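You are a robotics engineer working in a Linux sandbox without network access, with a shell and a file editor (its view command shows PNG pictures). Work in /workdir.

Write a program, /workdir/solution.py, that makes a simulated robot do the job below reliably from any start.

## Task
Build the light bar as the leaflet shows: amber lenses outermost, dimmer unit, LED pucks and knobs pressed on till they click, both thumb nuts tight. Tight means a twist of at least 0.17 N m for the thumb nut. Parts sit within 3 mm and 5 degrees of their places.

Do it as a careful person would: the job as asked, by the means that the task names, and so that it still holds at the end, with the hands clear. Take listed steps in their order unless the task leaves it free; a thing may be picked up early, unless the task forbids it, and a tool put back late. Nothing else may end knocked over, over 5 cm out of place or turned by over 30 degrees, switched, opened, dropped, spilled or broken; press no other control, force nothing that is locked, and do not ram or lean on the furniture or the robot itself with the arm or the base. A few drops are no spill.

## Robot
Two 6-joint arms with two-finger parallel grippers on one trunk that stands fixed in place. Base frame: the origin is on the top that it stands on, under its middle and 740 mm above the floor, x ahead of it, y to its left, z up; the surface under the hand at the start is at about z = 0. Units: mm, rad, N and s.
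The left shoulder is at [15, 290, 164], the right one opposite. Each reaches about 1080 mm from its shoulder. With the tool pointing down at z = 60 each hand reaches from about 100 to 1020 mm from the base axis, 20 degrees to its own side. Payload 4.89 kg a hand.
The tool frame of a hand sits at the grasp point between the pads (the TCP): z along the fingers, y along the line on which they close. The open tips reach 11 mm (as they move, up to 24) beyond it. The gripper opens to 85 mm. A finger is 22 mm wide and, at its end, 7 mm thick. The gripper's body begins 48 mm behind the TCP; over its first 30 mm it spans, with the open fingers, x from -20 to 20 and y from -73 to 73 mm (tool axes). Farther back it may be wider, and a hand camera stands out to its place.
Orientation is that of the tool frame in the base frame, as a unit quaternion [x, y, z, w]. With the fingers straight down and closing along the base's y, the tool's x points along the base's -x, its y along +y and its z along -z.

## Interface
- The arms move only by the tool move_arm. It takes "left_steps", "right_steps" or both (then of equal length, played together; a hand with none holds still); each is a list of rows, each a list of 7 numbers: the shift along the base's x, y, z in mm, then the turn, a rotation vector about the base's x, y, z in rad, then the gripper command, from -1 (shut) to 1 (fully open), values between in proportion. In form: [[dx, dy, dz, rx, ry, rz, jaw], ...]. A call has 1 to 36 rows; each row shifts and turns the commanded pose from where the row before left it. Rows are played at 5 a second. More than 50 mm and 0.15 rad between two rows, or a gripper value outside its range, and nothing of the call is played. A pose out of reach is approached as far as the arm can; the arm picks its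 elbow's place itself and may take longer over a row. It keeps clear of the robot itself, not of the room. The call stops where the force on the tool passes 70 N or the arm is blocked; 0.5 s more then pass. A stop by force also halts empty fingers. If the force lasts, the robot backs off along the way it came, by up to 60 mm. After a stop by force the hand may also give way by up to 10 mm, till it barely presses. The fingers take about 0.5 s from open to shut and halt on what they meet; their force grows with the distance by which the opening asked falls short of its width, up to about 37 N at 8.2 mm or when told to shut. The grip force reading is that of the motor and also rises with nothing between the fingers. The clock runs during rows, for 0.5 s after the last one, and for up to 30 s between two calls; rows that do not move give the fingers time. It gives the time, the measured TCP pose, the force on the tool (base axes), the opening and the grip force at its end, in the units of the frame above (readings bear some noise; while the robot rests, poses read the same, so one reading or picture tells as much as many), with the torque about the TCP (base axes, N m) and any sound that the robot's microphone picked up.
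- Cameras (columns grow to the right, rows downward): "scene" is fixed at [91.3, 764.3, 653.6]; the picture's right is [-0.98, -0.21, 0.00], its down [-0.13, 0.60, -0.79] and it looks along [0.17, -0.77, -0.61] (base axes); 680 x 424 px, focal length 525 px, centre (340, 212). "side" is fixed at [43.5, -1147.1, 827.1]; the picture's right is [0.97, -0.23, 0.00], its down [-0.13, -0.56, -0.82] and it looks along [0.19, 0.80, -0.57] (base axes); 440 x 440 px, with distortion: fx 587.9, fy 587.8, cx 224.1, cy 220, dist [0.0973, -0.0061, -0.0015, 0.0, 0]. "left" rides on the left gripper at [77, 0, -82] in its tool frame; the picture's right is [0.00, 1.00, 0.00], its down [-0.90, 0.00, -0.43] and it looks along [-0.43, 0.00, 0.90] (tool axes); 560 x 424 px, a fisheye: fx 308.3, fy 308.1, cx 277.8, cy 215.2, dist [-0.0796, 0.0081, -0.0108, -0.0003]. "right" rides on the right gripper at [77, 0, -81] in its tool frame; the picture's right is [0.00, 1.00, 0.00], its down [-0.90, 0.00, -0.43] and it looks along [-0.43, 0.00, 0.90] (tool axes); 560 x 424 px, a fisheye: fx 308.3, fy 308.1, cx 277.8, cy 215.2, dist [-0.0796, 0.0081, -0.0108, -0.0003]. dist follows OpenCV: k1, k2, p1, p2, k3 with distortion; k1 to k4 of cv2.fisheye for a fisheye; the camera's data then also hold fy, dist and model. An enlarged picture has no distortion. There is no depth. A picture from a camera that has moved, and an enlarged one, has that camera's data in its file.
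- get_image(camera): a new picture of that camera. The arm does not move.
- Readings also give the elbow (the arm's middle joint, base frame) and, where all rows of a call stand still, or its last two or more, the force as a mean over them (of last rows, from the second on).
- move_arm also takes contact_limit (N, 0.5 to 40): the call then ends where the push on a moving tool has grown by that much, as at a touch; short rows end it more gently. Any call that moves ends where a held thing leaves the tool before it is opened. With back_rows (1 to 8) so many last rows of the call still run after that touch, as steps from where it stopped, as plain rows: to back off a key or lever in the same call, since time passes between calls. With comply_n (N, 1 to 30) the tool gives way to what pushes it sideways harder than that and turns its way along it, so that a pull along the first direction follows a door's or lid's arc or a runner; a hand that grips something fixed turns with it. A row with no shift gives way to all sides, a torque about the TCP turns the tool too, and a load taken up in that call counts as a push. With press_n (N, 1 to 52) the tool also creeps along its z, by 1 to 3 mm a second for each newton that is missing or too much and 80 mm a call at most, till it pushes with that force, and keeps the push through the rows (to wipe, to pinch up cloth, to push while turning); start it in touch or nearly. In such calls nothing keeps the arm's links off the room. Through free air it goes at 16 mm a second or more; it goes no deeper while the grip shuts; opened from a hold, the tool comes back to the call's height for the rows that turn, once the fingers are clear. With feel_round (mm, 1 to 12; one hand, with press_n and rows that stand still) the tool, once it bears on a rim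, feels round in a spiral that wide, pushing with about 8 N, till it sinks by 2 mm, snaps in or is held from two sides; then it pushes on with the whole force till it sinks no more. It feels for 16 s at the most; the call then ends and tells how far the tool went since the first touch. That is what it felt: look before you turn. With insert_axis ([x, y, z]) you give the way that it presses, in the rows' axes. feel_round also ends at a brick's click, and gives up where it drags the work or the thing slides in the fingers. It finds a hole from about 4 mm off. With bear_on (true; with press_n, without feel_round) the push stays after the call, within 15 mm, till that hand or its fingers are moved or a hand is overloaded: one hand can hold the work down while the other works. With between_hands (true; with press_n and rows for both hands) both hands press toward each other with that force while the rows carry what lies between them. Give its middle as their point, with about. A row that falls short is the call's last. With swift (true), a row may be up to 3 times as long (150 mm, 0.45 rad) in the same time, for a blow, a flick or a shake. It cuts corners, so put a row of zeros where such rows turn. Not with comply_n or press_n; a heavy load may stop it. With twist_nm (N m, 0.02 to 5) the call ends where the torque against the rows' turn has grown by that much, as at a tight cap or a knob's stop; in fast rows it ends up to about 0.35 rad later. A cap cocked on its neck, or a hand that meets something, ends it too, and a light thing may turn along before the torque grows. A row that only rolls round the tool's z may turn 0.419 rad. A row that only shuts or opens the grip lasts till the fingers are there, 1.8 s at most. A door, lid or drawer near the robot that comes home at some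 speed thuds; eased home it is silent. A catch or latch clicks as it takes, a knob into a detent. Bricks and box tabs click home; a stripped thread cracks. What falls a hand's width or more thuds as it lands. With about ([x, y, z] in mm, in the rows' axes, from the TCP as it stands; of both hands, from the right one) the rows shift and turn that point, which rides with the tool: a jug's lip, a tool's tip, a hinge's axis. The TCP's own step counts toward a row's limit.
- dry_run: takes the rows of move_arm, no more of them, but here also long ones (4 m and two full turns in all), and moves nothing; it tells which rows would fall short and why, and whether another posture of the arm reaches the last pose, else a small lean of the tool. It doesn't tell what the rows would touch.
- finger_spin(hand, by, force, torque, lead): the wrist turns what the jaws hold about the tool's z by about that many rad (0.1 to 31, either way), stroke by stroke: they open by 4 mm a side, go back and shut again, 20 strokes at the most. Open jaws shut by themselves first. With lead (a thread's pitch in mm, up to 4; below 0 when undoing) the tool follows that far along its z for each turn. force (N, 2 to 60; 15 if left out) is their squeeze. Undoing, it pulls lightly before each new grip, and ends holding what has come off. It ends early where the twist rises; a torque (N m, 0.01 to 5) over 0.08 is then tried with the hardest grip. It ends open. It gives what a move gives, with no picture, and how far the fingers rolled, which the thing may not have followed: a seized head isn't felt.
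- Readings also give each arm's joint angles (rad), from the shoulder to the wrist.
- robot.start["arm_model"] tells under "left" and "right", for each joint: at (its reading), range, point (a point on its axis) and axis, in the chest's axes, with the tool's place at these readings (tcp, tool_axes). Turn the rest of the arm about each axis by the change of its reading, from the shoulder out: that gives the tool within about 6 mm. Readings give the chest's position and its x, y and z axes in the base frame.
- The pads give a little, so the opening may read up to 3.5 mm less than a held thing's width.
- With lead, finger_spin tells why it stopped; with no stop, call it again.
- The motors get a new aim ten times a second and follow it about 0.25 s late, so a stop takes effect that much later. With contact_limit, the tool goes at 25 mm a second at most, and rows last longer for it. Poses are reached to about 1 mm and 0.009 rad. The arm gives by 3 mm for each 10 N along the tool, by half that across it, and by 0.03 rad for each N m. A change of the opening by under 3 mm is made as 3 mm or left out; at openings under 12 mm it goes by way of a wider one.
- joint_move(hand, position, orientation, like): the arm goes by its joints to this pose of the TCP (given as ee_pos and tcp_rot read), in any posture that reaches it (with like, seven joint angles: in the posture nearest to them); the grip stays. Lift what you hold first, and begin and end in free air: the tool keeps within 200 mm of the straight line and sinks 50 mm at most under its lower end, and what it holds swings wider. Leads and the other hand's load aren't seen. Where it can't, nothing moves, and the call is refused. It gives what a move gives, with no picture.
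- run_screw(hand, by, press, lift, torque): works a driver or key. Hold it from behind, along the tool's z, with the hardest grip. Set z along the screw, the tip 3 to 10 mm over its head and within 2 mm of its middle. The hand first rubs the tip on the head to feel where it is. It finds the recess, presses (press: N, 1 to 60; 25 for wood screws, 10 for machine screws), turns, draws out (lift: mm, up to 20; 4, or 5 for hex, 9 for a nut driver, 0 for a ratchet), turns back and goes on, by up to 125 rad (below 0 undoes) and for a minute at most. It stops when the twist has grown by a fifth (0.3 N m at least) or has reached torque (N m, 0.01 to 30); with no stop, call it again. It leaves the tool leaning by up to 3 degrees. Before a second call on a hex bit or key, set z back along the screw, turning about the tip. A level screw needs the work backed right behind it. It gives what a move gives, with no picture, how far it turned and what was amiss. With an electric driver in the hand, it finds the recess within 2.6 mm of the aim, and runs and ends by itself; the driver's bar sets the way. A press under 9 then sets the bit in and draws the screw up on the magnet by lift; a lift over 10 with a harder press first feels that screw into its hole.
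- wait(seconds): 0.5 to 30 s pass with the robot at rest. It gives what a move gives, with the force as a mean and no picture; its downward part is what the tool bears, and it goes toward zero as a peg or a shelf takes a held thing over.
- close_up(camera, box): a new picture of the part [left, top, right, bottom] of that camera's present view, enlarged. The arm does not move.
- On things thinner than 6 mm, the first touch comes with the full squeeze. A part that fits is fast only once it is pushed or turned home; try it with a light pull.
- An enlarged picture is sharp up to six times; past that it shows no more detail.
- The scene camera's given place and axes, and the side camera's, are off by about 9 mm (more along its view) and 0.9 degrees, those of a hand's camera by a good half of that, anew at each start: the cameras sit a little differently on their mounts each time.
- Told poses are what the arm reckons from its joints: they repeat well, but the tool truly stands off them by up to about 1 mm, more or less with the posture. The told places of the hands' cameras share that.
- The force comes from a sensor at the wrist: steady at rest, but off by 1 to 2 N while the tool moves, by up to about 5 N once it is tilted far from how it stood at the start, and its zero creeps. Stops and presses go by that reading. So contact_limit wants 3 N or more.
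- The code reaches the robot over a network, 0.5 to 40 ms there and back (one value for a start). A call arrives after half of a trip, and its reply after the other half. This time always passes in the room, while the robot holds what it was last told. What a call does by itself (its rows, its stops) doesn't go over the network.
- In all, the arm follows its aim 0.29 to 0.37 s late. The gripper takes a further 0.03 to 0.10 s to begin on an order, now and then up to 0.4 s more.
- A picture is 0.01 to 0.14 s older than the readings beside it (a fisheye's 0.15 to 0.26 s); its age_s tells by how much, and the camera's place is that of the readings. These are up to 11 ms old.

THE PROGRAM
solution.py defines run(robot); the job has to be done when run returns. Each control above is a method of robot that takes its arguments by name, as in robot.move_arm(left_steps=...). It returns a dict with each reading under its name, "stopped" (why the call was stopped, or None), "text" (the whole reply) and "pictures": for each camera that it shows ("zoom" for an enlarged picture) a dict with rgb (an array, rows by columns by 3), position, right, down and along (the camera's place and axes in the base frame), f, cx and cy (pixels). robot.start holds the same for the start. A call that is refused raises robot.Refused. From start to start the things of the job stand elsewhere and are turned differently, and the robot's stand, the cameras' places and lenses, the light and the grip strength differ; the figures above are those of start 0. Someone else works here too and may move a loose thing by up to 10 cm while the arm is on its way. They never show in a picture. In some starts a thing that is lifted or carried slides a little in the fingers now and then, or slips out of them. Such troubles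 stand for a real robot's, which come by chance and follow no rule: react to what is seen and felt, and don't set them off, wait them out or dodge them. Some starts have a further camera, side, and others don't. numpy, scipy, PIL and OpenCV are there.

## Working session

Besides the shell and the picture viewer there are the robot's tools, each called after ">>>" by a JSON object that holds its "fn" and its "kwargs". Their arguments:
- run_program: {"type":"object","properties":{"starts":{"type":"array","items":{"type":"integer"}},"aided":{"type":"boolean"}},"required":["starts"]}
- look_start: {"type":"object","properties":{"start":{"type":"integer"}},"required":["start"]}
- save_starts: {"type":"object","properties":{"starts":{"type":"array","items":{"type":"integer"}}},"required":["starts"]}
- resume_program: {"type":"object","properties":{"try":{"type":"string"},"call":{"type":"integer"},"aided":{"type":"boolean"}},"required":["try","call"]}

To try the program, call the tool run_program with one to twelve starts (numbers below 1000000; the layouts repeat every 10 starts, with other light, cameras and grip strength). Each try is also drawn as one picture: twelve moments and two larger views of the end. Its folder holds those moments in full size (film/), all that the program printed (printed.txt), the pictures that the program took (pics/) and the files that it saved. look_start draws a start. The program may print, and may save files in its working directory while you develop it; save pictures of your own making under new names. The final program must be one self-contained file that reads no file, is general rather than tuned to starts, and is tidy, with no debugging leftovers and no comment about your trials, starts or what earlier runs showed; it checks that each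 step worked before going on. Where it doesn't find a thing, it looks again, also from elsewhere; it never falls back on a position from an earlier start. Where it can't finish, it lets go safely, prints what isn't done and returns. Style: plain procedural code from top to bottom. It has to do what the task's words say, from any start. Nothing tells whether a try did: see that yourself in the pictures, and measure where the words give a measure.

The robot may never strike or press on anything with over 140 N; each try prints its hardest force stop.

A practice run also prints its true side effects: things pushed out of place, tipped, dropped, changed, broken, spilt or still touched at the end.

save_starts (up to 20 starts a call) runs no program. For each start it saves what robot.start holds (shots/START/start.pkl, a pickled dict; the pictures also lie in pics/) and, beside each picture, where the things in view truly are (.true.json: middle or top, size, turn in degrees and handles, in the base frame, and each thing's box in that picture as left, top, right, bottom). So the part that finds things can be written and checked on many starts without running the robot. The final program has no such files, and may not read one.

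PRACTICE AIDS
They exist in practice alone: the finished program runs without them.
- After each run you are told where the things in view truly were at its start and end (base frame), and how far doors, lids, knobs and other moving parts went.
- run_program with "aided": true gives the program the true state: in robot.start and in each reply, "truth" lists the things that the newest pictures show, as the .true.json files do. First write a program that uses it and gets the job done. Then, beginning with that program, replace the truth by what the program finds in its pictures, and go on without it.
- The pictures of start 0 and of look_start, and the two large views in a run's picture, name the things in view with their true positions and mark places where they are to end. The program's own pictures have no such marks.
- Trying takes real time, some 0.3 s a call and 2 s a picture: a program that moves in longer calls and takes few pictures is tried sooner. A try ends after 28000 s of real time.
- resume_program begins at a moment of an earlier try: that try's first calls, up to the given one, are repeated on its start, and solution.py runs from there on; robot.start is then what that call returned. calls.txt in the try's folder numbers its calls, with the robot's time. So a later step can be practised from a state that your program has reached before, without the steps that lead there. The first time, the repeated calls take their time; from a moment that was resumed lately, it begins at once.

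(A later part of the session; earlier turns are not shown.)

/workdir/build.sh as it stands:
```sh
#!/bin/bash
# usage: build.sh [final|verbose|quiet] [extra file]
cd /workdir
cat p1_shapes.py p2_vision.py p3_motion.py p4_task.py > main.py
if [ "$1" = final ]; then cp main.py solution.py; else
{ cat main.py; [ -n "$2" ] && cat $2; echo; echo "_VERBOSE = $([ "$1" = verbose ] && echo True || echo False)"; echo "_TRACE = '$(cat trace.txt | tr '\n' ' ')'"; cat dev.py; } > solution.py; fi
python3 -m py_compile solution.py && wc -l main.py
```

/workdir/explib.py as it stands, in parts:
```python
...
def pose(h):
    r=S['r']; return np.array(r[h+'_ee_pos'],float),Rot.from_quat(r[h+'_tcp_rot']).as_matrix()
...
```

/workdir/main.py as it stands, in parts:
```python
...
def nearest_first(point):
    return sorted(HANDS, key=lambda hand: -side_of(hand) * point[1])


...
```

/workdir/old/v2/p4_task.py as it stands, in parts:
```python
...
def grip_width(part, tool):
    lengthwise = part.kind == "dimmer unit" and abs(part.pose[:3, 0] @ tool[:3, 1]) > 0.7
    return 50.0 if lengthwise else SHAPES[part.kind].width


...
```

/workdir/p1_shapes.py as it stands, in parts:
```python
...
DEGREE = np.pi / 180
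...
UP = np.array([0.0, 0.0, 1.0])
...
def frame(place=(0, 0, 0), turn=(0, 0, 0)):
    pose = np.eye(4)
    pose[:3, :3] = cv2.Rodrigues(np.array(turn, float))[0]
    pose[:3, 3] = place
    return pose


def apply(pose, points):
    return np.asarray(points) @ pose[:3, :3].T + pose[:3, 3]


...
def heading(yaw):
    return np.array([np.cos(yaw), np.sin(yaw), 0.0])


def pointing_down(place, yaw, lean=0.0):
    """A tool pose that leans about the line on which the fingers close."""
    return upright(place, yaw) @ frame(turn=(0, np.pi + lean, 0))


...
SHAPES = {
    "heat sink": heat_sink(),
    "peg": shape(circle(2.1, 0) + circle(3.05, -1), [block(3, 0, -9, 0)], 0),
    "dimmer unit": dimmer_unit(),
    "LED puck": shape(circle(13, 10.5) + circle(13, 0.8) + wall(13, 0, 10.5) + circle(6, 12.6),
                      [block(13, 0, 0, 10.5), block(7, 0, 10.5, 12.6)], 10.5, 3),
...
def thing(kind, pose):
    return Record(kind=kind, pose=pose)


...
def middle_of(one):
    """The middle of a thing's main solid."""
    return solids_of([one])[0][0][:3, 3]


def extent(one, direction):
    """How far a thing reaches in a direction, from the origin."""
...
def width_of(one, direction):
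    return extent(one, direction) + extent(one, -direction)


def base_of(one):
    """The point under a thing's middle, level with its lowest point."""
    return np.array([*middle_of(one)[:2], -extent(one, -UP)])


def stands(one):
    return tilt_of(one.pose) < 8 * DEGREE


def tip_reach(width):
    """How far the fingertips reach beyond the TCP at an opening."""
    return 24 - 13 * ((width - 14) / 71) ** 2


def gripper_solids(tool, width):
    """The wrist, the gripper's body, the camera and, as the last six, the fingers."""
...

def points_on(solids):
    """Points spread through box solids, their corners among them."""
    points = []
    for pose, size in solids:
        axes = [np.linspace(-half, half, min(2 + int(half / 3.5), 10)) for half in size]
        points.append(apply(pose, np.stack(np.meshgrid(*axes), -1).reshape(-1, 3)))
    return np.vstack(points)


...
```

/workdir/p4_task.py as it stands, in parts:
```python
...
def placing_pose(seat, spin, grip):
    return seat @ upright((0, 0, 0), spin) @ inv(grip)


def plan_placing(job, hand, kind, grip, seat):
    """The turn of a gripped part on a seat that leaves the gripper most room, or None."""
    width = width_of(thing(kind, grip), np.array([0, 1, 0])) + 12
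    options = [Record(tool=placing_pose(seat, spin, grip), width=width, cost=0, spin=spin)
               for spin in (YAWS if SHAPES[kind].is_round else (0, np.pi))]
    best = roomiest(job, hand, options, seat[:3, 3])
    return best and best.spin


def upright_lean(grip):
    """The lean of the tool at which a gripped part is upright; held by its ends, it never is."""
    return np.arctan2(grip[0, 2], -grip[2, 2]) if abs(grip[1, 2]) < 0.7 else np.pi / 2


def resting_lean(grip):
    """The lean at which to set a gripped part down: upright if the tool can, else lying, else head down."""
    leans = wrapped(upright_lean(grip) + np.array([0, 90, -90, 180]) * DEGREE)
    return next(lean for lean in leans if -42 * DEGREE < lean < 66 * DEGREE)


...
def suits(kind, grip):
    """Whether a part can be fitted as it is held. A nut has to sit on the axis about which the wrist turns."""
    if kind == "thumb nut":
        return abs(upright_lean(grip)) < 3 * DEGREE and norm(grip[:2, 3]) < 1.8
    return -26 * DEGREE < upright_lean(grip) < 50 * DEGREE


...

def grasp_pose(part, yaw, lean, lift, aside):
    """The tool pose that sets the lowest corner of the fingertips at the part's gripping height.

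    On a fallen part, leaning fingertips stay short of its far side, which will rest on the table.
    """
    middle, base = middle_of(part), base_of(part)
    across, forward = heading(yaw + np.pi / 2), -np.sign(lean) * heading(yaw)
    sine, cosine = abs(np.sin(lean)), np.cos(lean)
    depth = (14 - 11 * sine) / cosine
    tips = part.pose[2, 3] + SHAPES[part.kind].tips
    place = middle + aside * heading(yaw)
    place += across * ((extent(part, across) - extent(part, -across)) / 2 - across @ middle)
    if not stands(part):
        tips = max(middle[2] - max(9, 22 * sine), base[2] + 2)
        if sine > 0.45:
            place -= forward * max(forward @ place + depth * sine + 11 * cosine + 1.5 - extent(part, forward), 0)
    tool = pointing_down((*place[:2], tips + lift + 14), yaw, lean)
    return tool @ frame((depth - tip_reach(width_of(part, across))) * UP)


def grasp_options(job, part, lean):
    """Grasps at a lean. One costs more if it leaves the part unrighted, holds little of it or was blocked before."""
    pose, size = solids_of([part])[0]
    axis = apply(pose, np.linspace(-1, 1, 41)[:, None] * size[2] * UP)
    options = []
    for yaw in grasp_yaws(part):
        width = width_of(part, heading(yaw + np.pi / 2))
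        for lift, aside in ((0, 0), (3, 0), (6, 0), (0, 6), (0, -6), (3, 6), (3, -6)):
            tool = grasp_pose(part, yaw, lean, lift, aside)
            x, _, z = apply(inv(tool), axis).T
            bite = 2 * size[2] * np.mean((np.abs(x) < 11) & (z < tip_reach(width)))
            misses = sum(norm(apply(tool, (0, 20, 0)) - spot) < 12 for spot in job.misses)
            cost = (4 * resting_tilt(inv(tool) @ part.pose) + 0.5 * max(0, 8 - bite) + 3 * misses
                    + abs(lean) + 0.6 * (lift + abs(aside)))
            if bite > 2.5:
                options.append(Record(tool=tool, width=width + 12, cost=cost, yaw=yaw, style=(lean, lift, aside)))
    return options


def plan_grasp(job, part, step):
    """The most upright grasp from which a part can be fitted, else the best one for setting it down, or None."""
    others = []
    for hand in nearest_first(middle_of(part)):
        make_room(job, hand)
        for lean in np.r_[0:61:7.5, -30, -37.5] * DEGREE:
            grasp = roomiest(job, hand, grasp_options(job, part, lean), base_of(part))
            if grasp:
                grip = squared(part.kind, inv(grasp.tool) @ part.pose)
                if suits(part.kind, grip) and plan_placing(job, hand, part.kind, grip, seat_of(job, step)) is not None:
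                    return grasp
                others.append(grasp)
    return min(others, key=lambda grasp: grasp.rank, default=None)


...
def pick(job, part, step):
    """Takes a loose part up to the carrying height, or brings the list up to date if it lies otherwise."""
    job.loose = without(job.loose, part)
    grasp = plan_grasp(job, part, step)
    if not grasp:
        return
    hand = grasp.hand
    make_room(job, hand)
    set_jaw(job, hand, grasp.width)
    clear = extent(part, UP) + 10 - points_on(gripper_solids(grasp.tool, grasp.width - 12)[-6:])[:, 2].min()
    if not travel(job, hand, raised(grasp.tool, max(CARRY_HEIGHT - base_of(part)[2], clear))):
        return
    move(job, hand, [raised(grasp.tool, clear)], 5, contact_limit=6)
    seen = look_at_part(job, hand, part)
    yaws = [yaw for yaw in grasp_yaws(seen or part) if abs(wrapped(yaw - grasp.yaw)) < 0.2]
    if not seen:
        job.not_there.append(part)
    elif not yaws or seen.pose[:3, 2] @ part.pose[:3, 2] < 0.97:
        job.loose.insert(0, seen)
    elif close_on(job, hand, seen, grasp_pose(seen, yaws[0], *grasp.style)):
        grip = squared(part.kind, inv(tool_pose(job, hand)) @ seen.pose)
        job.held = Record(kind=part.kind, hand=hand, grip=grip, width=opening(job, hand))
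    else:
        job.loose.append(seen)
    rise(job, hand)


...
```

```bash
cd /workdir && python3 - <<'E'
def sub(path, old, new, count=1):
    s=open(path).read()
    assert old in s, (path, old[:60])
    open(path,'w').write(s.replace(old,new,count))
s=open('p4_task.py').read()
a=s.index('def grasp_pose'); b=s.index('def grasp_options')
s=s[:a]+'''def grasp_pose(part, yaw, lean, lift, aside):
    """The tool pose that sets the lowest corner of the fingertips at the part's gripping height.

    On a fallen part they also stay short of the side on which it is to be set down.
    """
    middle, across = middle_of(part), heading(yaw + np.pi / 2)
    place = middle + aside * heading(yaw)
    place += across * (extent(part, across) - width_of(part, across) / 2 - across @ middle)
    place[2] = part.pose[2, 3] + SHAPES[part.kind].tips
    if not stands(part):
        place[2] = max(middle[2] - max(9, 22 * abs(np.sin(lean))), base_of(part)[2] + 2)
    tips = pointing_down(place + (14 + lift) * UP, yaw, lean) @ frame((14 - 11 * abs(np.sin(lean))) / np.cos(lean) * UP)
    if not stands(part):
        rest = resting_lean(inv(tips) @ part.pose)
        down = tips[:3, :3] @ (-np.sin(rest), 0, np.cos(rest))
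        excess = down @ tips[:3, 3] + 11 * abs(np.sin(rest)) + 1.5 - extent(part, down)
        tips[:3, 3] -= max(excess, 0) * down
    return tips @ frame(-tip_reach(width_of(part, across)) * UP)


'''+s[b:]
open('p4_task.py','w').write(s)
sub('p4_task.py','''    if kind == "thumb nut":
        return abs(upright_lean(grip)) < 3 * DEGREE and norm(grip[:2, 3]) < 1.8
''','''    if fingertip_height(inv(grip), grip_width(kind, grip)) < SHAPES[kind].tips - 2.5:
        return False
    if kind == "thumb nut":
        return abs(upright_lean(grip)) < 3 * DEGREE and norm(grip[:2, 3]) < 1.8
''')
sub('p4_task.py','''def plan_placing(job, hand, kind, grip, seat):
    """The turn of a gripped part on a seat that leaves the gripper most room, or None."""
    width = width_of(thing(kind, grip), np.array([0, 1, 0])) + 12
    options = [Record(tool=placing_pose(seat, spin, grip), width=width, cost=0, spin=spin)
''','''def grip_width(kind, grip):
    return width_of(thing(kind, grip), np.array([0, 1, 0]))


def plan_placing(job, hand, kind, grip, seat):
    """The turn of a gripped part on a seat that leaves the gripper most room, or None."""
    options = [Record(tool=placing_pose(seat, spin, grip), width=grip_width(kind, grip) + 12, cost=0, spin=spin)
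''')
sub('p4_task.py','points_on(gripper_solids(grasp.tool, grasp.width - 12)[-6:])[:, 2].min()','fingertip_height(grasp.tool, grasp.width - 12)')
sub('p1_shapes.py','''def points_on(solids):''','''def fingertip_height(tool, width):
    return apply(tool, [(x, 0, tip_reach(width)) for x in (-11, 11)])[:, 2].min()


def points_on(solids):''')
sub('p4_task.py','''    others = []
    for hand in nearest_first(middle_of(part)):''','''    hands, others = nearest_first(middle_of(part)), []
    for hand in hands:''')
sub('p4_task.py','key=lambda grasp: grasp.rank, default=None','key=lambda grasp: grasp.rank + 2 * hands.index(grasp.hand), default=None')
E
./build.sh quiet x3.py && python3 t17.py | head -24; wc -l p?_*.py
```

```text
1366 main.py
LED puck 21 left yaw 80 lean 0 (0, 0) cost 0.9 rank 2.1 rest lean -21 tilt 0 True 0.1s
LED puck 90 left yaw 260 lean -30 (0, 0) cost 0.5 rank 2.5 rest lean 60 tilt 0 False 1.2s
      set down at [394.5 108.9 117.8] yaw 15 lean 60 finger low 1.5
LED puck 180 left yaw 15 lean 52 (0, 0) cost 7.2 rank 7.3 rest lean -38 tilt 90 False 5.4s
      set down at [420.4 482.2 121.9] yaw -75 lean -38 finger low 1.5
knob 21 left yaw 80 lean 0 (0, 0) cost 0.0 rank 1.2 rest lean -21 tilt 0 True 0.1s
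knob 90 left yaw 80 lean 60 (0, 0) cost 1.8 rank 2.9 rest lean -30 tilt 0 False 0.8s
      set down at [372.7 117.6 122.7] yaw -60 lean -30 finger low 1.5
knob 180 left yaw 15 lean -30 (0, 0) cost 7.7 rank 7.7 rest lean 60 tilt 90 False 5.6s
      set down at [430.4 445.  118. ] yaw -75 lean 60 finger low 1.5
thumb nut 21 left yaw 80 lean 0 (0, 0) cost 0.0 rank 1.2 rest lean -21 tilt 0 False 0.7s
      set down at [377.3 109.7 122.6] yaw -60 lean -21 finger low 1.5
thumb nut 90 left yaw 260 lean -30 (0, 0) cost 0.5 rank 2.5 rest lean 60 tilt 0 False 1.1s
      set down at [395.5 109.2 117.9] yaw 15 lean 60 finger low 1.5
thumb nut 180 left yaw 15 lean 60 (0, 0) cost 8.5 rank 8.5 rest lean -30 tilt 90 False 3.5s
      set down at [420.1 483.4 122.6] yaw -75 lean -30 finger low 1.5
opal lens 21 left yaw 80 lean 0 (0, 0) cost 0.3 rank 1.5 rest lean -21 tilt 0 False 0.7s
      set down at [377.6 109.2 121.5] yaw -60 lean -21 finger low 1.5
opal lens 90 left yaw 80 lean 52 (0, 0) cost 1.2 rank 2.3 rest lean -38 tilt 0 False 1.3s
      set down at [375.3 107.7 121.1] yaw -30 lean -38 finger low 1.5
opal lens 180 left yaw 15 lean -38 (0, 0) cost 7.4 rank 7.4 rest lean 52 tilt 90 False 5.5s
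      set down at [425.  446.2 122.1] yaw -90 lean 52 finger low 4.7
reflector cup 21 left yaw 80 lean 15 (0, 0) cost 0.3 rank 1.4 rest lean -6 tilt 0 True 0.2s
reflector cup 90 left yaw 80 lean 52 (0, 0) cost 0.9 rank 2.1 rest lean -38 tilt 0 False 1.1s
  297 p1_shapes.py
  261 p2_vision.py
  389 p3_motion.py
  419 p4_task.py
 1366 total
```

>>> {"fn": "run_program", "kwargs": {"starts": [30,31,32,33,34,35,36,37,38,39]}}

```text
start 30: the program ran to its end; ended at 3048 s after 1867 calls; force stops 0; side effects: none; picture: runs/018_start30/film.png
truly, at the start (base frame, mm): heat sink middle [225.0, -32.0, 40.0], turned -97.0 degrees; reflector cup middle [286.0, 355.0, 21.0], turned -85.0 degrees; amber lens middle [226.0, -285.0, 13.0], turned -97.0 degrees; reflector cup middle [358.0, 363.0, 21.0], turned -85.0 degrees; opal lens middle [287.0, -368.0, 13.0], turned -97.0 degrees; reflector cup middle [362.0, 291.0, 21.0], turned -85.0 degrees; opal lens middle [214.0, -357.0, 13.0], turned -97.0 degrees; reflector cup middle [371.0, 219.0, 21.0], turned -85.0 degrees; amber lens middle [298.0, -293.0, 13.0], turned -97.0 degrees; light bar cover middle [354.0, -39.0, 23.0], turned -77.0 degrees; spacer sleeve middle [205.0, -432.0, 25.0], turned -97.0 degrees; spacer sleeve middle [264.0, -440.0, 25.0], turned -97.0 degrees; dimmer unit middle [211.0, 345.0, 32.0], turned -82.0 degrees; led puck middle [215.0, 267.0, 10.0], turned -85.0 degrees; led puck middle [224.0, 204.0, 10.0], turned -85.0 degrees; led puck middle [292.0, 207.0, 10.0], turned -85.0 degrees
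truly, at the end (base frame, mm): heat sink middle [222.0, -31.0, 40.0], turned -97.0 degrees; reflector cup middle [209.0, -134.0, 41.0], turned -138.0 degrees; amber lens middle [235.0, 72.0, 61.0], turned -62.0 degrees; reflector cup middle [215.0, -87.0, 41.0], turned 174.0 degrees; opal lens middle [215.0, -87.0, 61.0], turned -32.0 degrees; reflector cup middle [229.0, 24.0, 41.0], turned -154.0 degrees; opal lens middle [229.0, 24.0, 61.0], turned -45.0 degrees; reflector cup middle [235.0, 72.0, 41.0], turned -123.0 degrees; amber lens middle [210.0, -134.0, 61.0], turned -61.0 degrees; light bar cover middle [222.0, -31.0, 47.0], turned -97.0 degrees; spacer sleeve middle [240.0, 109.0, 45.0], turned -32.0 degrees; spacer sleeve middle [204.0, -171.0, 45.0], turned -30.0 degrees; dimmer unit middle [222.0, -31.0, 52.0], turned -97.0 degrees; led puck middle [215.0, -87.0, 30.0], turned -107.0 degrees; led puck middle [229.0, 24.0, 30.0], turned -123.0 degrees; led puck middle [235.0, 72.0, 30.0], turned -114.0 degrees
The light bar is built.
END calls 1867 dry 829 views 206 real 3604 bar 25

start 31: the program ran to its end; ended at 1204 s after 1077 calls; force stops 0; side effects: none; picture: runs/018_start31/film.png
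truly, at the start (base frame, mm): heat sink middle [197.0, 114.0, 40.0], turned -96.0 degrees; reflector cup middle [360.0, 510.0, 21.0], turned -89.0 degrees; amber lens middle [184.0, -138.0, 13.0], turned -101.0 degrees; reflector cup middle [432.0, 513.0, 21.0], turned -89.0 degrees; opal lens middle [241.0, -224.0, 13.0], turned -101.0 degrees; reflector cup middle [431.0, 441.0, 21.0], turned -89.0 degrees; opal lens middle [168.0, -208.0, 13.0], turned -101.0 degrees; reflector cup middle [435.0, 368.0, 21.0], turned -89.0 degrees; amber lens middle [256.0, -150.0, 13.0], turned -101.0 degrees; light bar cover middle [382.0, 133.0, 23.0], turned -95.0 degrees; spacer sleeve middle [154.0, -283.0, 25.0], turned -101.0 degrees; spacer sleeve middle [213.0, -294.0, 25.0], turned -101.0 degrees; dimmer unit middle [284.0, 504.0, 32.0], turned -86.0 degrees; led puck middle [283.0, 426.0, 10.0], turned -89.0 degrees; led puck middle [288.0, 362.0, 10.0], turned -89.0 degrees; led puck middle [356.0, 362.0, 10.0], turned -89.0 degrees
truly, at the end (base frame, mm): heat sink middle [197.0, 114.0, 40.0], turned -96.0 degrees; reflector cup middle [360.0, 510.0, 21.0], turned -89.0 degrees; amber lens middle [184.0, -138.0, 13.0], turned -101.0 degrees; reflector cup middle [432.0, 513.0, 21.0], turned -89.0 degrees; opal lens middle [241.0, -224.0, 13.0], turned -101.0 degrees; reflector cup middle [431.0, 441.0, 21.0], turned -89.0 degrees; opal lens middle [168.0, -208.0, 13.0], turned -101.0 degrees; reflector cup middle [435.0, 368.0, 21.0], turned -89.0 degrees; amber lens middle [256.0, -150.0, 13.0], turned -101.0 degrees; light bar cover middle [382.0, 133.0, 23.0], turned -95.0 degrees; spacer sleeve middle [154.0, -283.0, 25.0], turned -101.0 degrees;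 spacer sleeve middle [213.0, -294.0, 25.0], turned -101.0 degrees; dimmer unit middle [197.0, 114.0, 52.0], turned -96.0 degrees; led puck middle [380.0, -75.0, 6.0], turned -152.0 degrees; led puck middle [192.0, 58.0, 32.0], turned -138.0 degrees; led puck middle [208.0, 218.0, 30.0], turned -124.0 degrees
Not done: LED puck, LED puck, reflector cup, reflector cup, reflector cup, reflector cup, amber lens, amber lens, opal lens, opal lens, spacer sleeve, spacer sleeve, cover, thumb nut, thumb nut, knob, knob
END calls 1077 dry 432 views 125 real 1363 bar 8

start 32: the program ran to its end; ended at 3034 s after 1465 calls; force stops 0; side effects: none; picture: runs/018_start32/film.png
truly, at the start (base frame, mm): heat sink middle [187.0, -82.0, 40.0], turned 88.0 degrees; reflector cup middle [261.0, 344.0, 21.0], turned -82.0 degrees; amber lens middle [291.0, -327.0, 13.0], turned -109.0 degrees; reflector cup middle [332.0, 357.0, 21.0], turned -82.0 degrees; opal lens middle [336.0, -421.0, 13.0], turned -109.0 degrees; reflector cup middle [341.0, 285.0, 21.0], turned -82.0 degrees; opal lens middle [266.0, -395.0, 13.0], turned -109.0 degrees; reflector cup middle [354.0, 214.0, 21.0], turned -82.0 degrees; amber lens middle [361.0, -349.0, 13.0], turned -109.0 degrees; light bar cover middle [356.0, -71.0, 23.0], turned 70.0 degrees; spacer sleeve middle [242.0, -467.0, 25.0], turned -109.0 degrees; spacer sleeve middle [299.0, -486.0, 25.0], turned -109.0 degrees; dimmer unit middle [187.0, 329.0, 32.0], turned -79.0 degrees; led puck middle [196.0, 252.0, 10.0], turned -82.0 degrees; led puck middle [209.0, 189.0, 10.0], turned -82.0 degrees; led puck middle [277.0, 197.0, 10.0], turned -82.0 degrees
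truly, at the end (base frame, mm): heat sink middle [187.0, -82.0, 40.0], turned 88.0 degrees; reflector cup middle [183.0, -186.0, 41.0], turned -98.0 degrees; amber lens middle [248.0, 71.0, 9.0], turned -148.0 degrees; reflector cup middle [192.0, 21.0, 41.0], turned -145.0 degrees; opal lens middle [336.0, -421.0, 13.0], turned -109.0 degrees; reflector cup middle [190.0, -27.0, 41.0], turned -130.0 degrees; opal lens middle [266.0, -395.0, 13.0], turned -109.0 degrees; reflector cup middle [185.0, -138.0, 41.0], turned -129.0 degrees; amber lens middle [191.0, 15.0, 64.0], turned 34.0 degrees; light bar cover middle [356.0, -71.0, 23.0], turned 70.0 degrees; spacer sleeve middle [242.0, -467.0, 25.0], turned -109.0 degrees; spacer sleeve middle [299.0, -486.0, 25.0], turned -109.0 degrees; dimmer unit middle [187.0, -82.0, 52.0], turned -92.0 degrees; led puck middle [191.0, 22.0, 30.0], turned -114.0 degrees; led puck middle [190.0, -26.0, 30.0], turned -99.0 degrees; led puck middle [185.0, -138.0, 30.0], turned -113.0 degrees
Not done: amber lens, amber lens, opal lens, opal lens, spacer sleeve, spacer sleeve, cover, thumb nut, thumb nut, knob, knob
END calls 1465 dry 371 views 240 real 3945 bar 14

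start 33: the program ran to its end; ended at 2437 s after 1226 calls; force stops 0; side effects: none; picture: runs/018_start33/film.png
truly, at the start (base frame, mm): heat sink middle [251.0, -71.0, 40.0], turned -96.0 degrees; reflector cup middle [266.0, 348.0, 21.0], turned -93.0 degrees; amber lens middle [219.0, -342.0, 13.0], turned -97.0 degrees; reflector cup middle [338.0, 347.0, 21.0], turned -93.0 degrees; opal lens middle [281.0, -424.0, 13.0], turned -97.0 degrees; reflector cup middle [332.0, 275.0, 21.0], turned -93.0 degrees; opal lens middle [208.0, -413.0, 13.0], turned -97.0 degrees; reflector cup middle [332.0, 202.0, 21.0], turned -93.0 degrees; amber lens middle [291.0, -349.0, 13.0], turned -97.0 degrees; light bar cover middle [387.0, -102.0, 23.0], turned -96.0 degrees; spacer sleeve middle [199.0, -489.0, 25.0], turned -97.0 degrees; spacer sleeve middle [258.0, -496.0, 25.0], turned -97.0 degrees; dimmer unit middle [190.0, 348.0, 32.0], turned -90.0 degrees; led puck middle [184.0, 270.0, 10.0], turned -93.0 degrees; led puck middle [185.0, 206.0, 10.0], turned -93.0 degrees; led puck middle [253.0, 201.0, 10.0], turned -93.0 degrees
truly, at the end (base frame, mm): heat sink middle [244.0, -72.0, 40.0], turned -96.0 degrees; reflector cup middle [232.0, -175.0, 41.0], turned 178.0 degrees; amber lens middle [232.0, -174.0, 61.0], turned 57.0 degrees; reflector cup middle [254.0, 32.0, 41.0], turned -143.0 degrees; opal lens middle [238.0, -127.0, 61.0], turned -43.0 degrees; reflector cup middle [238.0, -127.0, 41.0], turned -125.0 degrees; opal lens middle [249.0, -16.0, 61.0], turned 39.0 degrees; reflector cup middle [249.0, -16.0, 41.0], turned -113.0 degrees; amber lens middle [254.0, 32.0, 61.0], turned -43.0 degrees; light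 bar cover middle [244.0, -71.0, 47.0], turned -96.0 degrees; spacer sleeve middle [229.0, -212.0, 45.0], turned 17.0 degrees; spacer sleeve middle [259.0, 69.0, 45.0], turned -12.0 degrees; dimmer unit middle [244.0, -72.0, 52.0], turned -96.0 degrees; led puck middle [254.0, 32.0, 30.0], turned -114.0 degrees; led puck middle [233.0, -175.0, 30.0], turned -123.0 degrees; led puck middle [250.0, -16.0, 30.0], turned -129.0 degrees
The light bar is built.
END calls 1226 dry 434 views 156 real 3120 bar 25

start 34: the program ran to its end; ended at 3523 s after 984 calls; force stops 0; side effects: none; picture: runs/018_start34/film.png
truly, at the start (base frame, mm): heat sink middle [229.0, 11.0, 40.0], turned -89.0 degrees; reflector cup middle [278.0, 410.0, 21.0], turned -90.0 degrees; amber lens middle [223.0, -301.0, 13.0], turned -64.0 degrees; reflector cup middle [350.0, 412.0, 21.0], turned -90.0 degrees; opal lens middle [321.0, -335.0, 13.0], turned -64.0 degrees; reflector cup middle [348.0, 340.0, 21.0], turned -90.0 degrees; opal lens middle [253.0, -366.0, 13.0], turned -64.0 degrees; reflector cup middle [350.0, 267.0, 21.0], turned -90.0 degrees; amber lens middle [288.0, -267.0, 13.0], turned -64.0 degrees; light bar cover middle [356.0, 5.0, 23.0], turned -86.0 degrees; spacer sleeve middle [287.0, -434.0, 25.0], turned -64.0 degrees; spacer sleeve middle [341.0, -408.0, 25.0], turned -64.0 degrees; dimmer unit middle [202.0, 406.0, 32.0], turned -87.0 degrees; led puck middle [199.0, 328.0, 10.0], turned -90.0 degrees; led puck middle [203.0, 264.0, 10.0], turned -90.0 degrees; led puck middle [271.0, 262.0, 10.0], turned -90.0 degrees
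truly, at the end (base frame, mm): heat sink middle [229.0, 11.0, 40.0], turned -89.0 degrees; reflector cup middle [278.0, 410.0, 21.0], turned -90.0 degrees; amber lens middle [223.0, -301.0, 13.0], turned -64.0 degrees; reflector cup middle [350.0, 412.0, 21.0], turned -90.0 degrees; opal lens middle [321.0, -335.0, 13.0], turned -64.0 degrees; reflector cup middle [348.0, 340.0, 21.0], turned -90.0 degrees; opal lens middle [253.0, -366.0, 13.0], turned -64.0 degrees; reflector cup middle [350.0, 267.0, 21.0], turned -90.0 degrees; amber lens middle [288.0, -267.0, 13.0], turned -64.0 degrees; light bar cover middle [356.0, 5.0, 23.0], turned -86.0 degrees; spacer sleeve middle [287.0, -434.0, 25.0], turned -64.0 degrees; spacer sleeve middle [341.0, -408.0, 25.0], turned -64.0 degrees; dimmer unit middle [305.0, 191.0, 34.0], turned -88.0 degrees; led puck middle [199.0, 328.0, 10.0], turned -90.0 degrees; led puck middle [203.0, 264.0, 10.0], turned -90.0 degrees; led puck middle [271.0, 262.0, 10.0], turned -90.0 degrees
Not done: dimmer unit, LED puck, LED puck, LED puck, LED puck, reflector cup, reflector cup, reflector cup, reflector cup, amber lens, amber lens, opal lens, opal lens, spacer sleeve, spacer sleeve, cover, thumb nut, thumb nut, knob, knob
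END calls 984 dry 425 views 148 real 5787 bar 3

start 35: the program ran to its end; ended at 1092 s after 683 calls; force stops 0; side effects: none; picture: runs/018_start35/film.png
truly, at the start (base frame, mm): heat sink middle [272.0, 18.0, 40.0], turned -90.0 degrees; reflector cup middle [345.0, 435.0, 21.0], turned -100.0 degrees; amber lens middle [195.0, -278.0, 13.0], turned -87.0 degrees; reflector cup middle [416.0, 424.0, 21.0], turned -100.0 degrees; opal lens middle [271.0, -348.0, 13.0], turned -87.0 degrees; reflector cup middle [401.0, 354.0, 21.0], turned -100.0 degrees; opal lens middle [197.0, -350.0, 13.0], turned -87.0 degrees; reflector cup middle [391.0, 281.0, 21.0], turned -100.0 degrees; amber lens middle [268.0, -272.0, 13.0], turned -87.0 degrees; light bar cover middle [412.0, 6.0, 23.0], turned -113.0 degrees; spacer sleeve middle [201.0, -426.0, 25.0], turned -87.0 degrees; spacer sleeve middle [261.0, -423.0, 25.0], turned -87.0 degrees; dimmer unit middle [269.0, 444.0, 32.0], turned -97.0 degrees; led puck middle [253.0, 368.0, 10.0], turned -100.0 degrees; led puck middle [246.0, 304.0, 10.0], turned -100.0 degrees; led puck middle [313.0, 290.0, 10.0], turned -100.0 degrees
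truly, at the end (base frame, mm): heat sink middle [272.0, 18.0, 40.0], turned -90.0 degrees; reflector cup middle [345.0, 435.0, 21.0], turned -100.0 degrees; amber lens middle [195.0, -278.0, 13.0], turned -87.0 degrees; reflector cup middle [416.0, 424.0, 21.0], turned -100.0 degrees; opal lens middle [271.0, -348.0, 13.0], turned -87.0 degrees; reflector cup middle [401.0, 354.0, 21.0], turned -100.0 degrees; opal lens middle [197.0, -350.0, 13.0], turned -87.0 degrees; reflector cup middle [391.0, 281.0, 21.0], turned -100.0 degrees; amber lens middle [268.0, -272.0, 13.0], turned -87.0 degrees; light bar cover middle [394.0, -48.0, 23.0], turned -113.0 degrees; spacer sleeve middle [201.0, -426.0, 25.0], turned -87.0 degrees; spacer sleeve middle [261.0, -423.0, 25.0], turned -87.0 degrees; dimmer unit middle [272.0, 18.0, 52.0], turned -90.0 degrees; led puck middle [272.0, 122.0, 30.0], turned -145.0 degrees; led puck middle [273.0, -38.0, 32.0], turned -132.0 degrees; led puck middle [313.0, 290.0, 10.0], turned -100.0 degrees
Not done: LED puck, LED puck, reflector cup, reflector cup, reflector cup, reflector cup, amber lens, amber lens, opal lens, opal lens, spacer sleeve, spacer sleeve, cover, thumb nut, thumb nut, knob, knob
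END calls 683 dry 333 views 77 real 2103 bar 8

start 36: the program ran to its end; ended at 1570 s after 1106 calls; force stops 0; side effects: none; picture: runs/018_start36/film.png
truly, at the start (base frame, mm): heat sink middle [235.0, -92.0, 40.0], turned -88.0 degrees; reflector cup middle [240.0, 300.0, 21.0], turned -89.0 degrees; amber lens middle [254.0, -344.0, 13.0], turned -84.0 degrees; reflector cup middle [312.0, 303.0, 21.0], turned -89.0 degrees; opal lens middle [333.0, -411.0, 13.0], turned -84.0 degrees; reflector cup middle [311.0, 231.0, 21.0], turned -89.0 degrees; opal lens middle [259.0, -416.0, 13.0], turned -84.0 degrees; reflector cup middle [315.0, 158.0, 21.0], turned -89.0 degrees; amber lens middle [327.0, -335.0, 13.0], turned -84.0 degrees; light bar cover middle [392.0, -77.0, 23.0], turned -81.0 degrees; spacer sleeve middle [266.0, -492.0, 25.0], turned -84.0 degrees; spacer sleeve middle [326.0, -486.0, 25.0], turned -84.0 degrees; dimmer unit middle [164.0, 296.0, 32.0], turned -86.0 degrees; led puck middle [163.0, 218.0, 10.0], turned -89.0 degrees; led puck middle [168.0, 154.0, 10.0], turned -89.0 degrees; led puck middle [236.0, 152.0, 10.0], turned -89.0 degrees
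truly, at the end (base frame, mm): heat sink middle [236.0, -92.0, 40.0], turned -88.0 degrees; reflector cup middle [240.0, 300.0, 21.0], turned -89.0 degrees; amber lens middle [254.0, -344.0, 13.0], turned -84.0 degrees; reflector cup middle [312.0, 303.0, 21.0], turned -89.0 degrees; opal lens middle [333.0, -411.0, 13.0], turned -84.0 degrees; reflector cup middle [311.0, 231.0, 21.0], turned -89.0 degrees; opal lens middle [259.0, -416.0, 13.0], turned -84.0 degrees; reflector cup middle [315.0, 158.0, 21.0], turned -89.0 degrees; amber lens middle [327.0, -335.0, 13.0], turned -84.0 degrees; light bar cover middle [392.0, -77.0, 23.0], turned -81.0 degrees; spacer sleeve middle [266.0, -492.0, 25.0], turned -84.0 degrees; spacer sleeve middle [326.0, -486.0, 25.0], turned -84.0 degrees; dimmer unit middle [236.0, -92.0, 52.0], turned -88.0 degrees; led puck middle [233.0, 12.0, 30.0], turned -87.0 degrees; led puck middle [320.0, -118.0, 6.0], turned -26.0 degrees; led puck middle [238.0, -148.0, 30.0], turned -99.0 degrees
Not done: LED puck, LED puck, reflector cup, reflector cup, reflector cup, reflector cup, amber lens, amber lens, opal lens, opal lens, spacer sleeve, spacer sleeve, cover, thumb nut, thumb nut, knob, knob
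END calls 1106 dry 179 views 179 real 1572 bar 8

start 37: the program ran to its end; ended at 1557 s after 1108 calls; force stops 0; side effects: none; picture: runs/018_start37/film.png
truly, at the start (base frame, mm): heat sink middle [255.0, 12.0, 40.0], turned -89.0 degrees; reflector cup middle [277.0, 445.0, 21.0], turned -66.0 degrees; amber lens middle [259.0, -229.0, 13.0], turned -101.0 degrees; reflector cup middle [342.0, 477.0, 21.0], turned -66.0 degrees; opal lens middle [315.0, -316.0, 13.0], turned -101.0 degrees; reflector cup middle [369.0, 410.0, 21.0], turned -66.0 degrees; opal lens middle [243.0, -300.0, 13.0], turned -101.0 degrees; reflector cup middle [402.0, 345.0, 21.0], turned -66.0 degrees; amber lens middle [331.0, -242.0, 13.0], turned -101.0 degrees; light bar cover middle [429.0, 10.0, 23.0], turned 100.0 degrees; spacer sleeve middle [227.0, -374.0, 25.0], turned -101.0 degrees; spacer sleeve middle [286.0, -386.0, 25.0], turned -101.0 degrees; dimmer unit middle [209.0, 411.0, 32.0], turned -63.0 degrees; led puck middle [239.0, 339.0, 10.0], turned -66.0 degrees; led puck middle [269.0, 282.0, 10.0], turned -66.0 degrees; led puck middle [332.0, 308.0, 10.0], turned -66.0 degrees
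truly, at the end (base frame, mm): heat sink middle [255.0, 12.0, 40.0], turned -89.0 degrees; reflector cup middle [277.0, 445.0, 21.0], turned -66.0 degrees; amber lens middle [259.0, -229.0, 13.0], turned -101.0 degrees; reflector cup middle [342.0, 477.0, 21.0], turned -66.0 degrees; opal lens middle [315.0, -316.0, 13.0], turned -101.0 degrees; reflector cup middle [369.0, 410.0, 21.0], turned -66.0 degrees; opal lens middle [243.0, -300.0, 13.0], turned -101.0 degrees; reflector cup middle [402.0, 345.0, 21.0], turned -66.0 degrees; amber lens middle [331.0, -242.0, 13.0], turned -101.0 degrees; light bar cover middle [429.0, 10.0, 23.0], turned 100.0 degrees; spacer sleeve middle [227.0, -374.0, 25.0], turned -101.0 degrees; spacer sleeve middle [286.0, -386.0, 25.0], turned -101.0 degrees; dimmer unit middle [255.0, 12.0, 52.0], turned -89.0 degrees; led puck middle [350.0, 0.0, 6.0], turned -79.0 degrees; led puck middle [269.0, 282.0, 10.0], turned -66.0 degrees; led puck middle [332.0, 308.0, 10.0], turned -66.0 degrees
Not done: LED puck, LED puck, LED puck, LED puck, reflector cup, reflector cup, reflector cup, reflector cup, amber lens, amber lens, opal lens, opal lens, spacer sleeve, spacer sleeve, cover, thumb nut, thumb nut, knob, knob
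END calls 1108 dry 230 views 171 real 1540 bar 6

start 38: the program ran to its end; ended at 1012 s after 447 calls; force stops 0; side effects: none; picture: runs/018_start38/film.png
truly, at the start (base frame, mm): heat sink middle [181.0, -70.0, 40.0], turned 117.0 degrees; reflector cup middle [330.0, 360.0, 21.0], turned -102.0 degrees; amber lens middle [253.0, -302.0, 13.0], turned -92.0 degrees; reflector cup middle [401.0, 347.0, 21.0], turned -102.0 degrees; opal lens middle [323.0, -378.0, 13.0], turned -92.0 degrees; reflector cup middle [384.0, 277.0, 21.0], turned -102.0 degrees; opal lens middle [249.0, -374.0, 13.0], turned -92.0 degrees; reflector cup middle [371.0, 205.0, 21.0], turned -102.0 degrees; amber lens middle [326.0, -302.0, 13.0], turned -92.0 degrees; light bar cover middle [392.0, -32.0, 23.0], turned -93.0 degrees; spacer sleeve middle [246.0, -450.0, 25.0], turned -92.0 degrees; spacer sleeve middle [306.0, -452.0, 25.0], turned -92.0 degrees; dimmer unit middle [255.0, 372.0, 32.0], turned -99.0 degrees; led puck middle [236.0, 296.0, 10.0], turned -102.0 degrees; led puck middle [227.0, 233.0, 10.0], turned -102.0 degrees; led puck middle [293.0, 217.0, 10.0], turned -102.0 degrees
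truly, at the end (base frame, mm): heat sink middle [181.0, -70.0, 40.0], turned 117.0 degrees; reflector cup middle [330.0, 360.0, 21.0], turned -102.0 degrees; amber lens middle [253.0, -302.0, 13.0], turned -92.0 degrees; reflector cup middle [401.0, 347.0, 21.0], turned -102.0 degrees; opal lens middle [323.0, -378.0, 13.0], turned -92.0 degrees; reflector cup middle [384.0, 277.0, 21.0], turned -102.0 degrees; opal lens middle [249.0, -374.0, 13.0], turned -92.0 degrees; reflector cup middle [371.0, 205.0, 21.0], turned -102.0 degrees; amber lens middle [326.0, -302.0, 13.0], turned -92.0 degrees; light bar cover middle [392.0, -32.0, 23.0], turned -93.0 degrees; spacer sleeve middle [246.0, -450.0, 25.0], turned -92.0 degrees; spacer sleeve middle [306.0, -452.0, 25.0], turned -92.0 degrees; dimmer unit middle [181.0, -70.0, 52.0], turned 117.0 degrees; led puck middle [236.0, 296.0, 10.0], turned -102.0 degrees; led puck middle [227.0, 233.0, 10.0], turned -102.0 degrees; led puck middle [133.0, 23.0, 32.0], turned -51.0 degrees
Not done: LED puck, LED puck, LED puck, LED puck, reflector cup, reflector cup, reflector cup, reflector cup, amber lens, amber lens, opal lens, opal lens, spacer sleeve, spacer sleeve, cover, thumb nut, thumb nut, knob, knob
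END calls 447 dry 157 views 70 real 2102 bar 6

start 39: the program ran to its end; ended at 1275 s after 840 calls; force stops 0; side effects: bar cup1 is still touched; picture: runs/018_start39/film.png
truly, at the start (base frame, mm): heat sink middle [227.0, 21.0, 40.0], turned -95.0 degrees; reflector cup middle [280.0, 434.0, 21.0], turned -87.0 degrees; amber lens middle [236.0, -255.0, 13.0], turned -105.0 degrees; reflector cup middle [352.0, 440.0, 21.0], turned -87.0 degrees; opal lens middle [287.0, -345.0, 13.0], turned -105.0 degrees; reflector cup middle [354.0, 368.0, 21.0], turned -87.0 degrees; opal lens middle [216.0, -324.0, 13.0], turned -105.0 degrees; reflector cup middle [361.0, 295.0, 21.0], turned -87.0 degrees; amber lens middle [307.0, -272.0, 13.0], turned -105.0 degrees; light bar cover middle [364.0, 49.0, 23.0], turned -100.0 degrees; spacer sleeve middle [197.0, -398.0, 25.0], turned -105.0 degrees; spacer sleeve middle [255.0, -413.0, 25.0], turned -105.0 degrees; dimmer unit middle [205.0, 425.0, 32.0], turned -84.0 degrees; led puck middle [207.0, 347.0, 10.0], turned -87.0 degrees; led puck middle [215.0, 284.0, 10.0], turned -87.0 degrees; led puck middle [283.0, 285.0, 10.0], turned -87.0 degrees
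truly, at the end (base frame, mm): heat sink middle [227.0, 21.0, 40.0], turned -95.0 degrees; reflector cup middle [222.0, -35.0, 41.0], turned -152.0 degrees; amber lens middle [236.0, 124.0, 61.0], turned -80.0 degrees; reflector cup middle [335.0, -400.0, 305.0], turned 123.0 degrees; opal lens middle [287.0, -345.0, 13.0], turned -105.0 degrees; reflector cup middle [232.0, 76.0, 41.0], turned -137.0 degrees; opal lens middle [216.0, -324.0, 13.0], turned -105.0 degrees; reflector cup middle [236.0, 124.0, 41.0], turned -140.0 degrees; amber lens middle [338.0, -400.0, 324.0], turned -150.0 degrees; light bar cover middle [364.0, 49.0, 23.0], turned -100.0 degrees; spacer sleeve middle [197.0, -398.0, 25.0], turned -105.0 degrees; spacer sleeve middle [255.0, -413.0, 25.0], turned -105.0 degrees; dimmer unit middle [227.0, 21.0, 52.0], turned -95.0 degrees; led puck middle [236.0, 124.0, 30.0], turned -121.0 degrees; led puck middle [222.0, -35.0, 30.0], turned -111.0 degrees; led puck middle [218.0, -83.0, 30.0], turned -121.0 degrees
Not done: amber lens, opal lens, opal lens, spacer sleeve, spacer sleeve, cover, thumb nut, thumb nut, knob, knob
END calls 840 dry 341 views 102 real 2163 bar 15
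```

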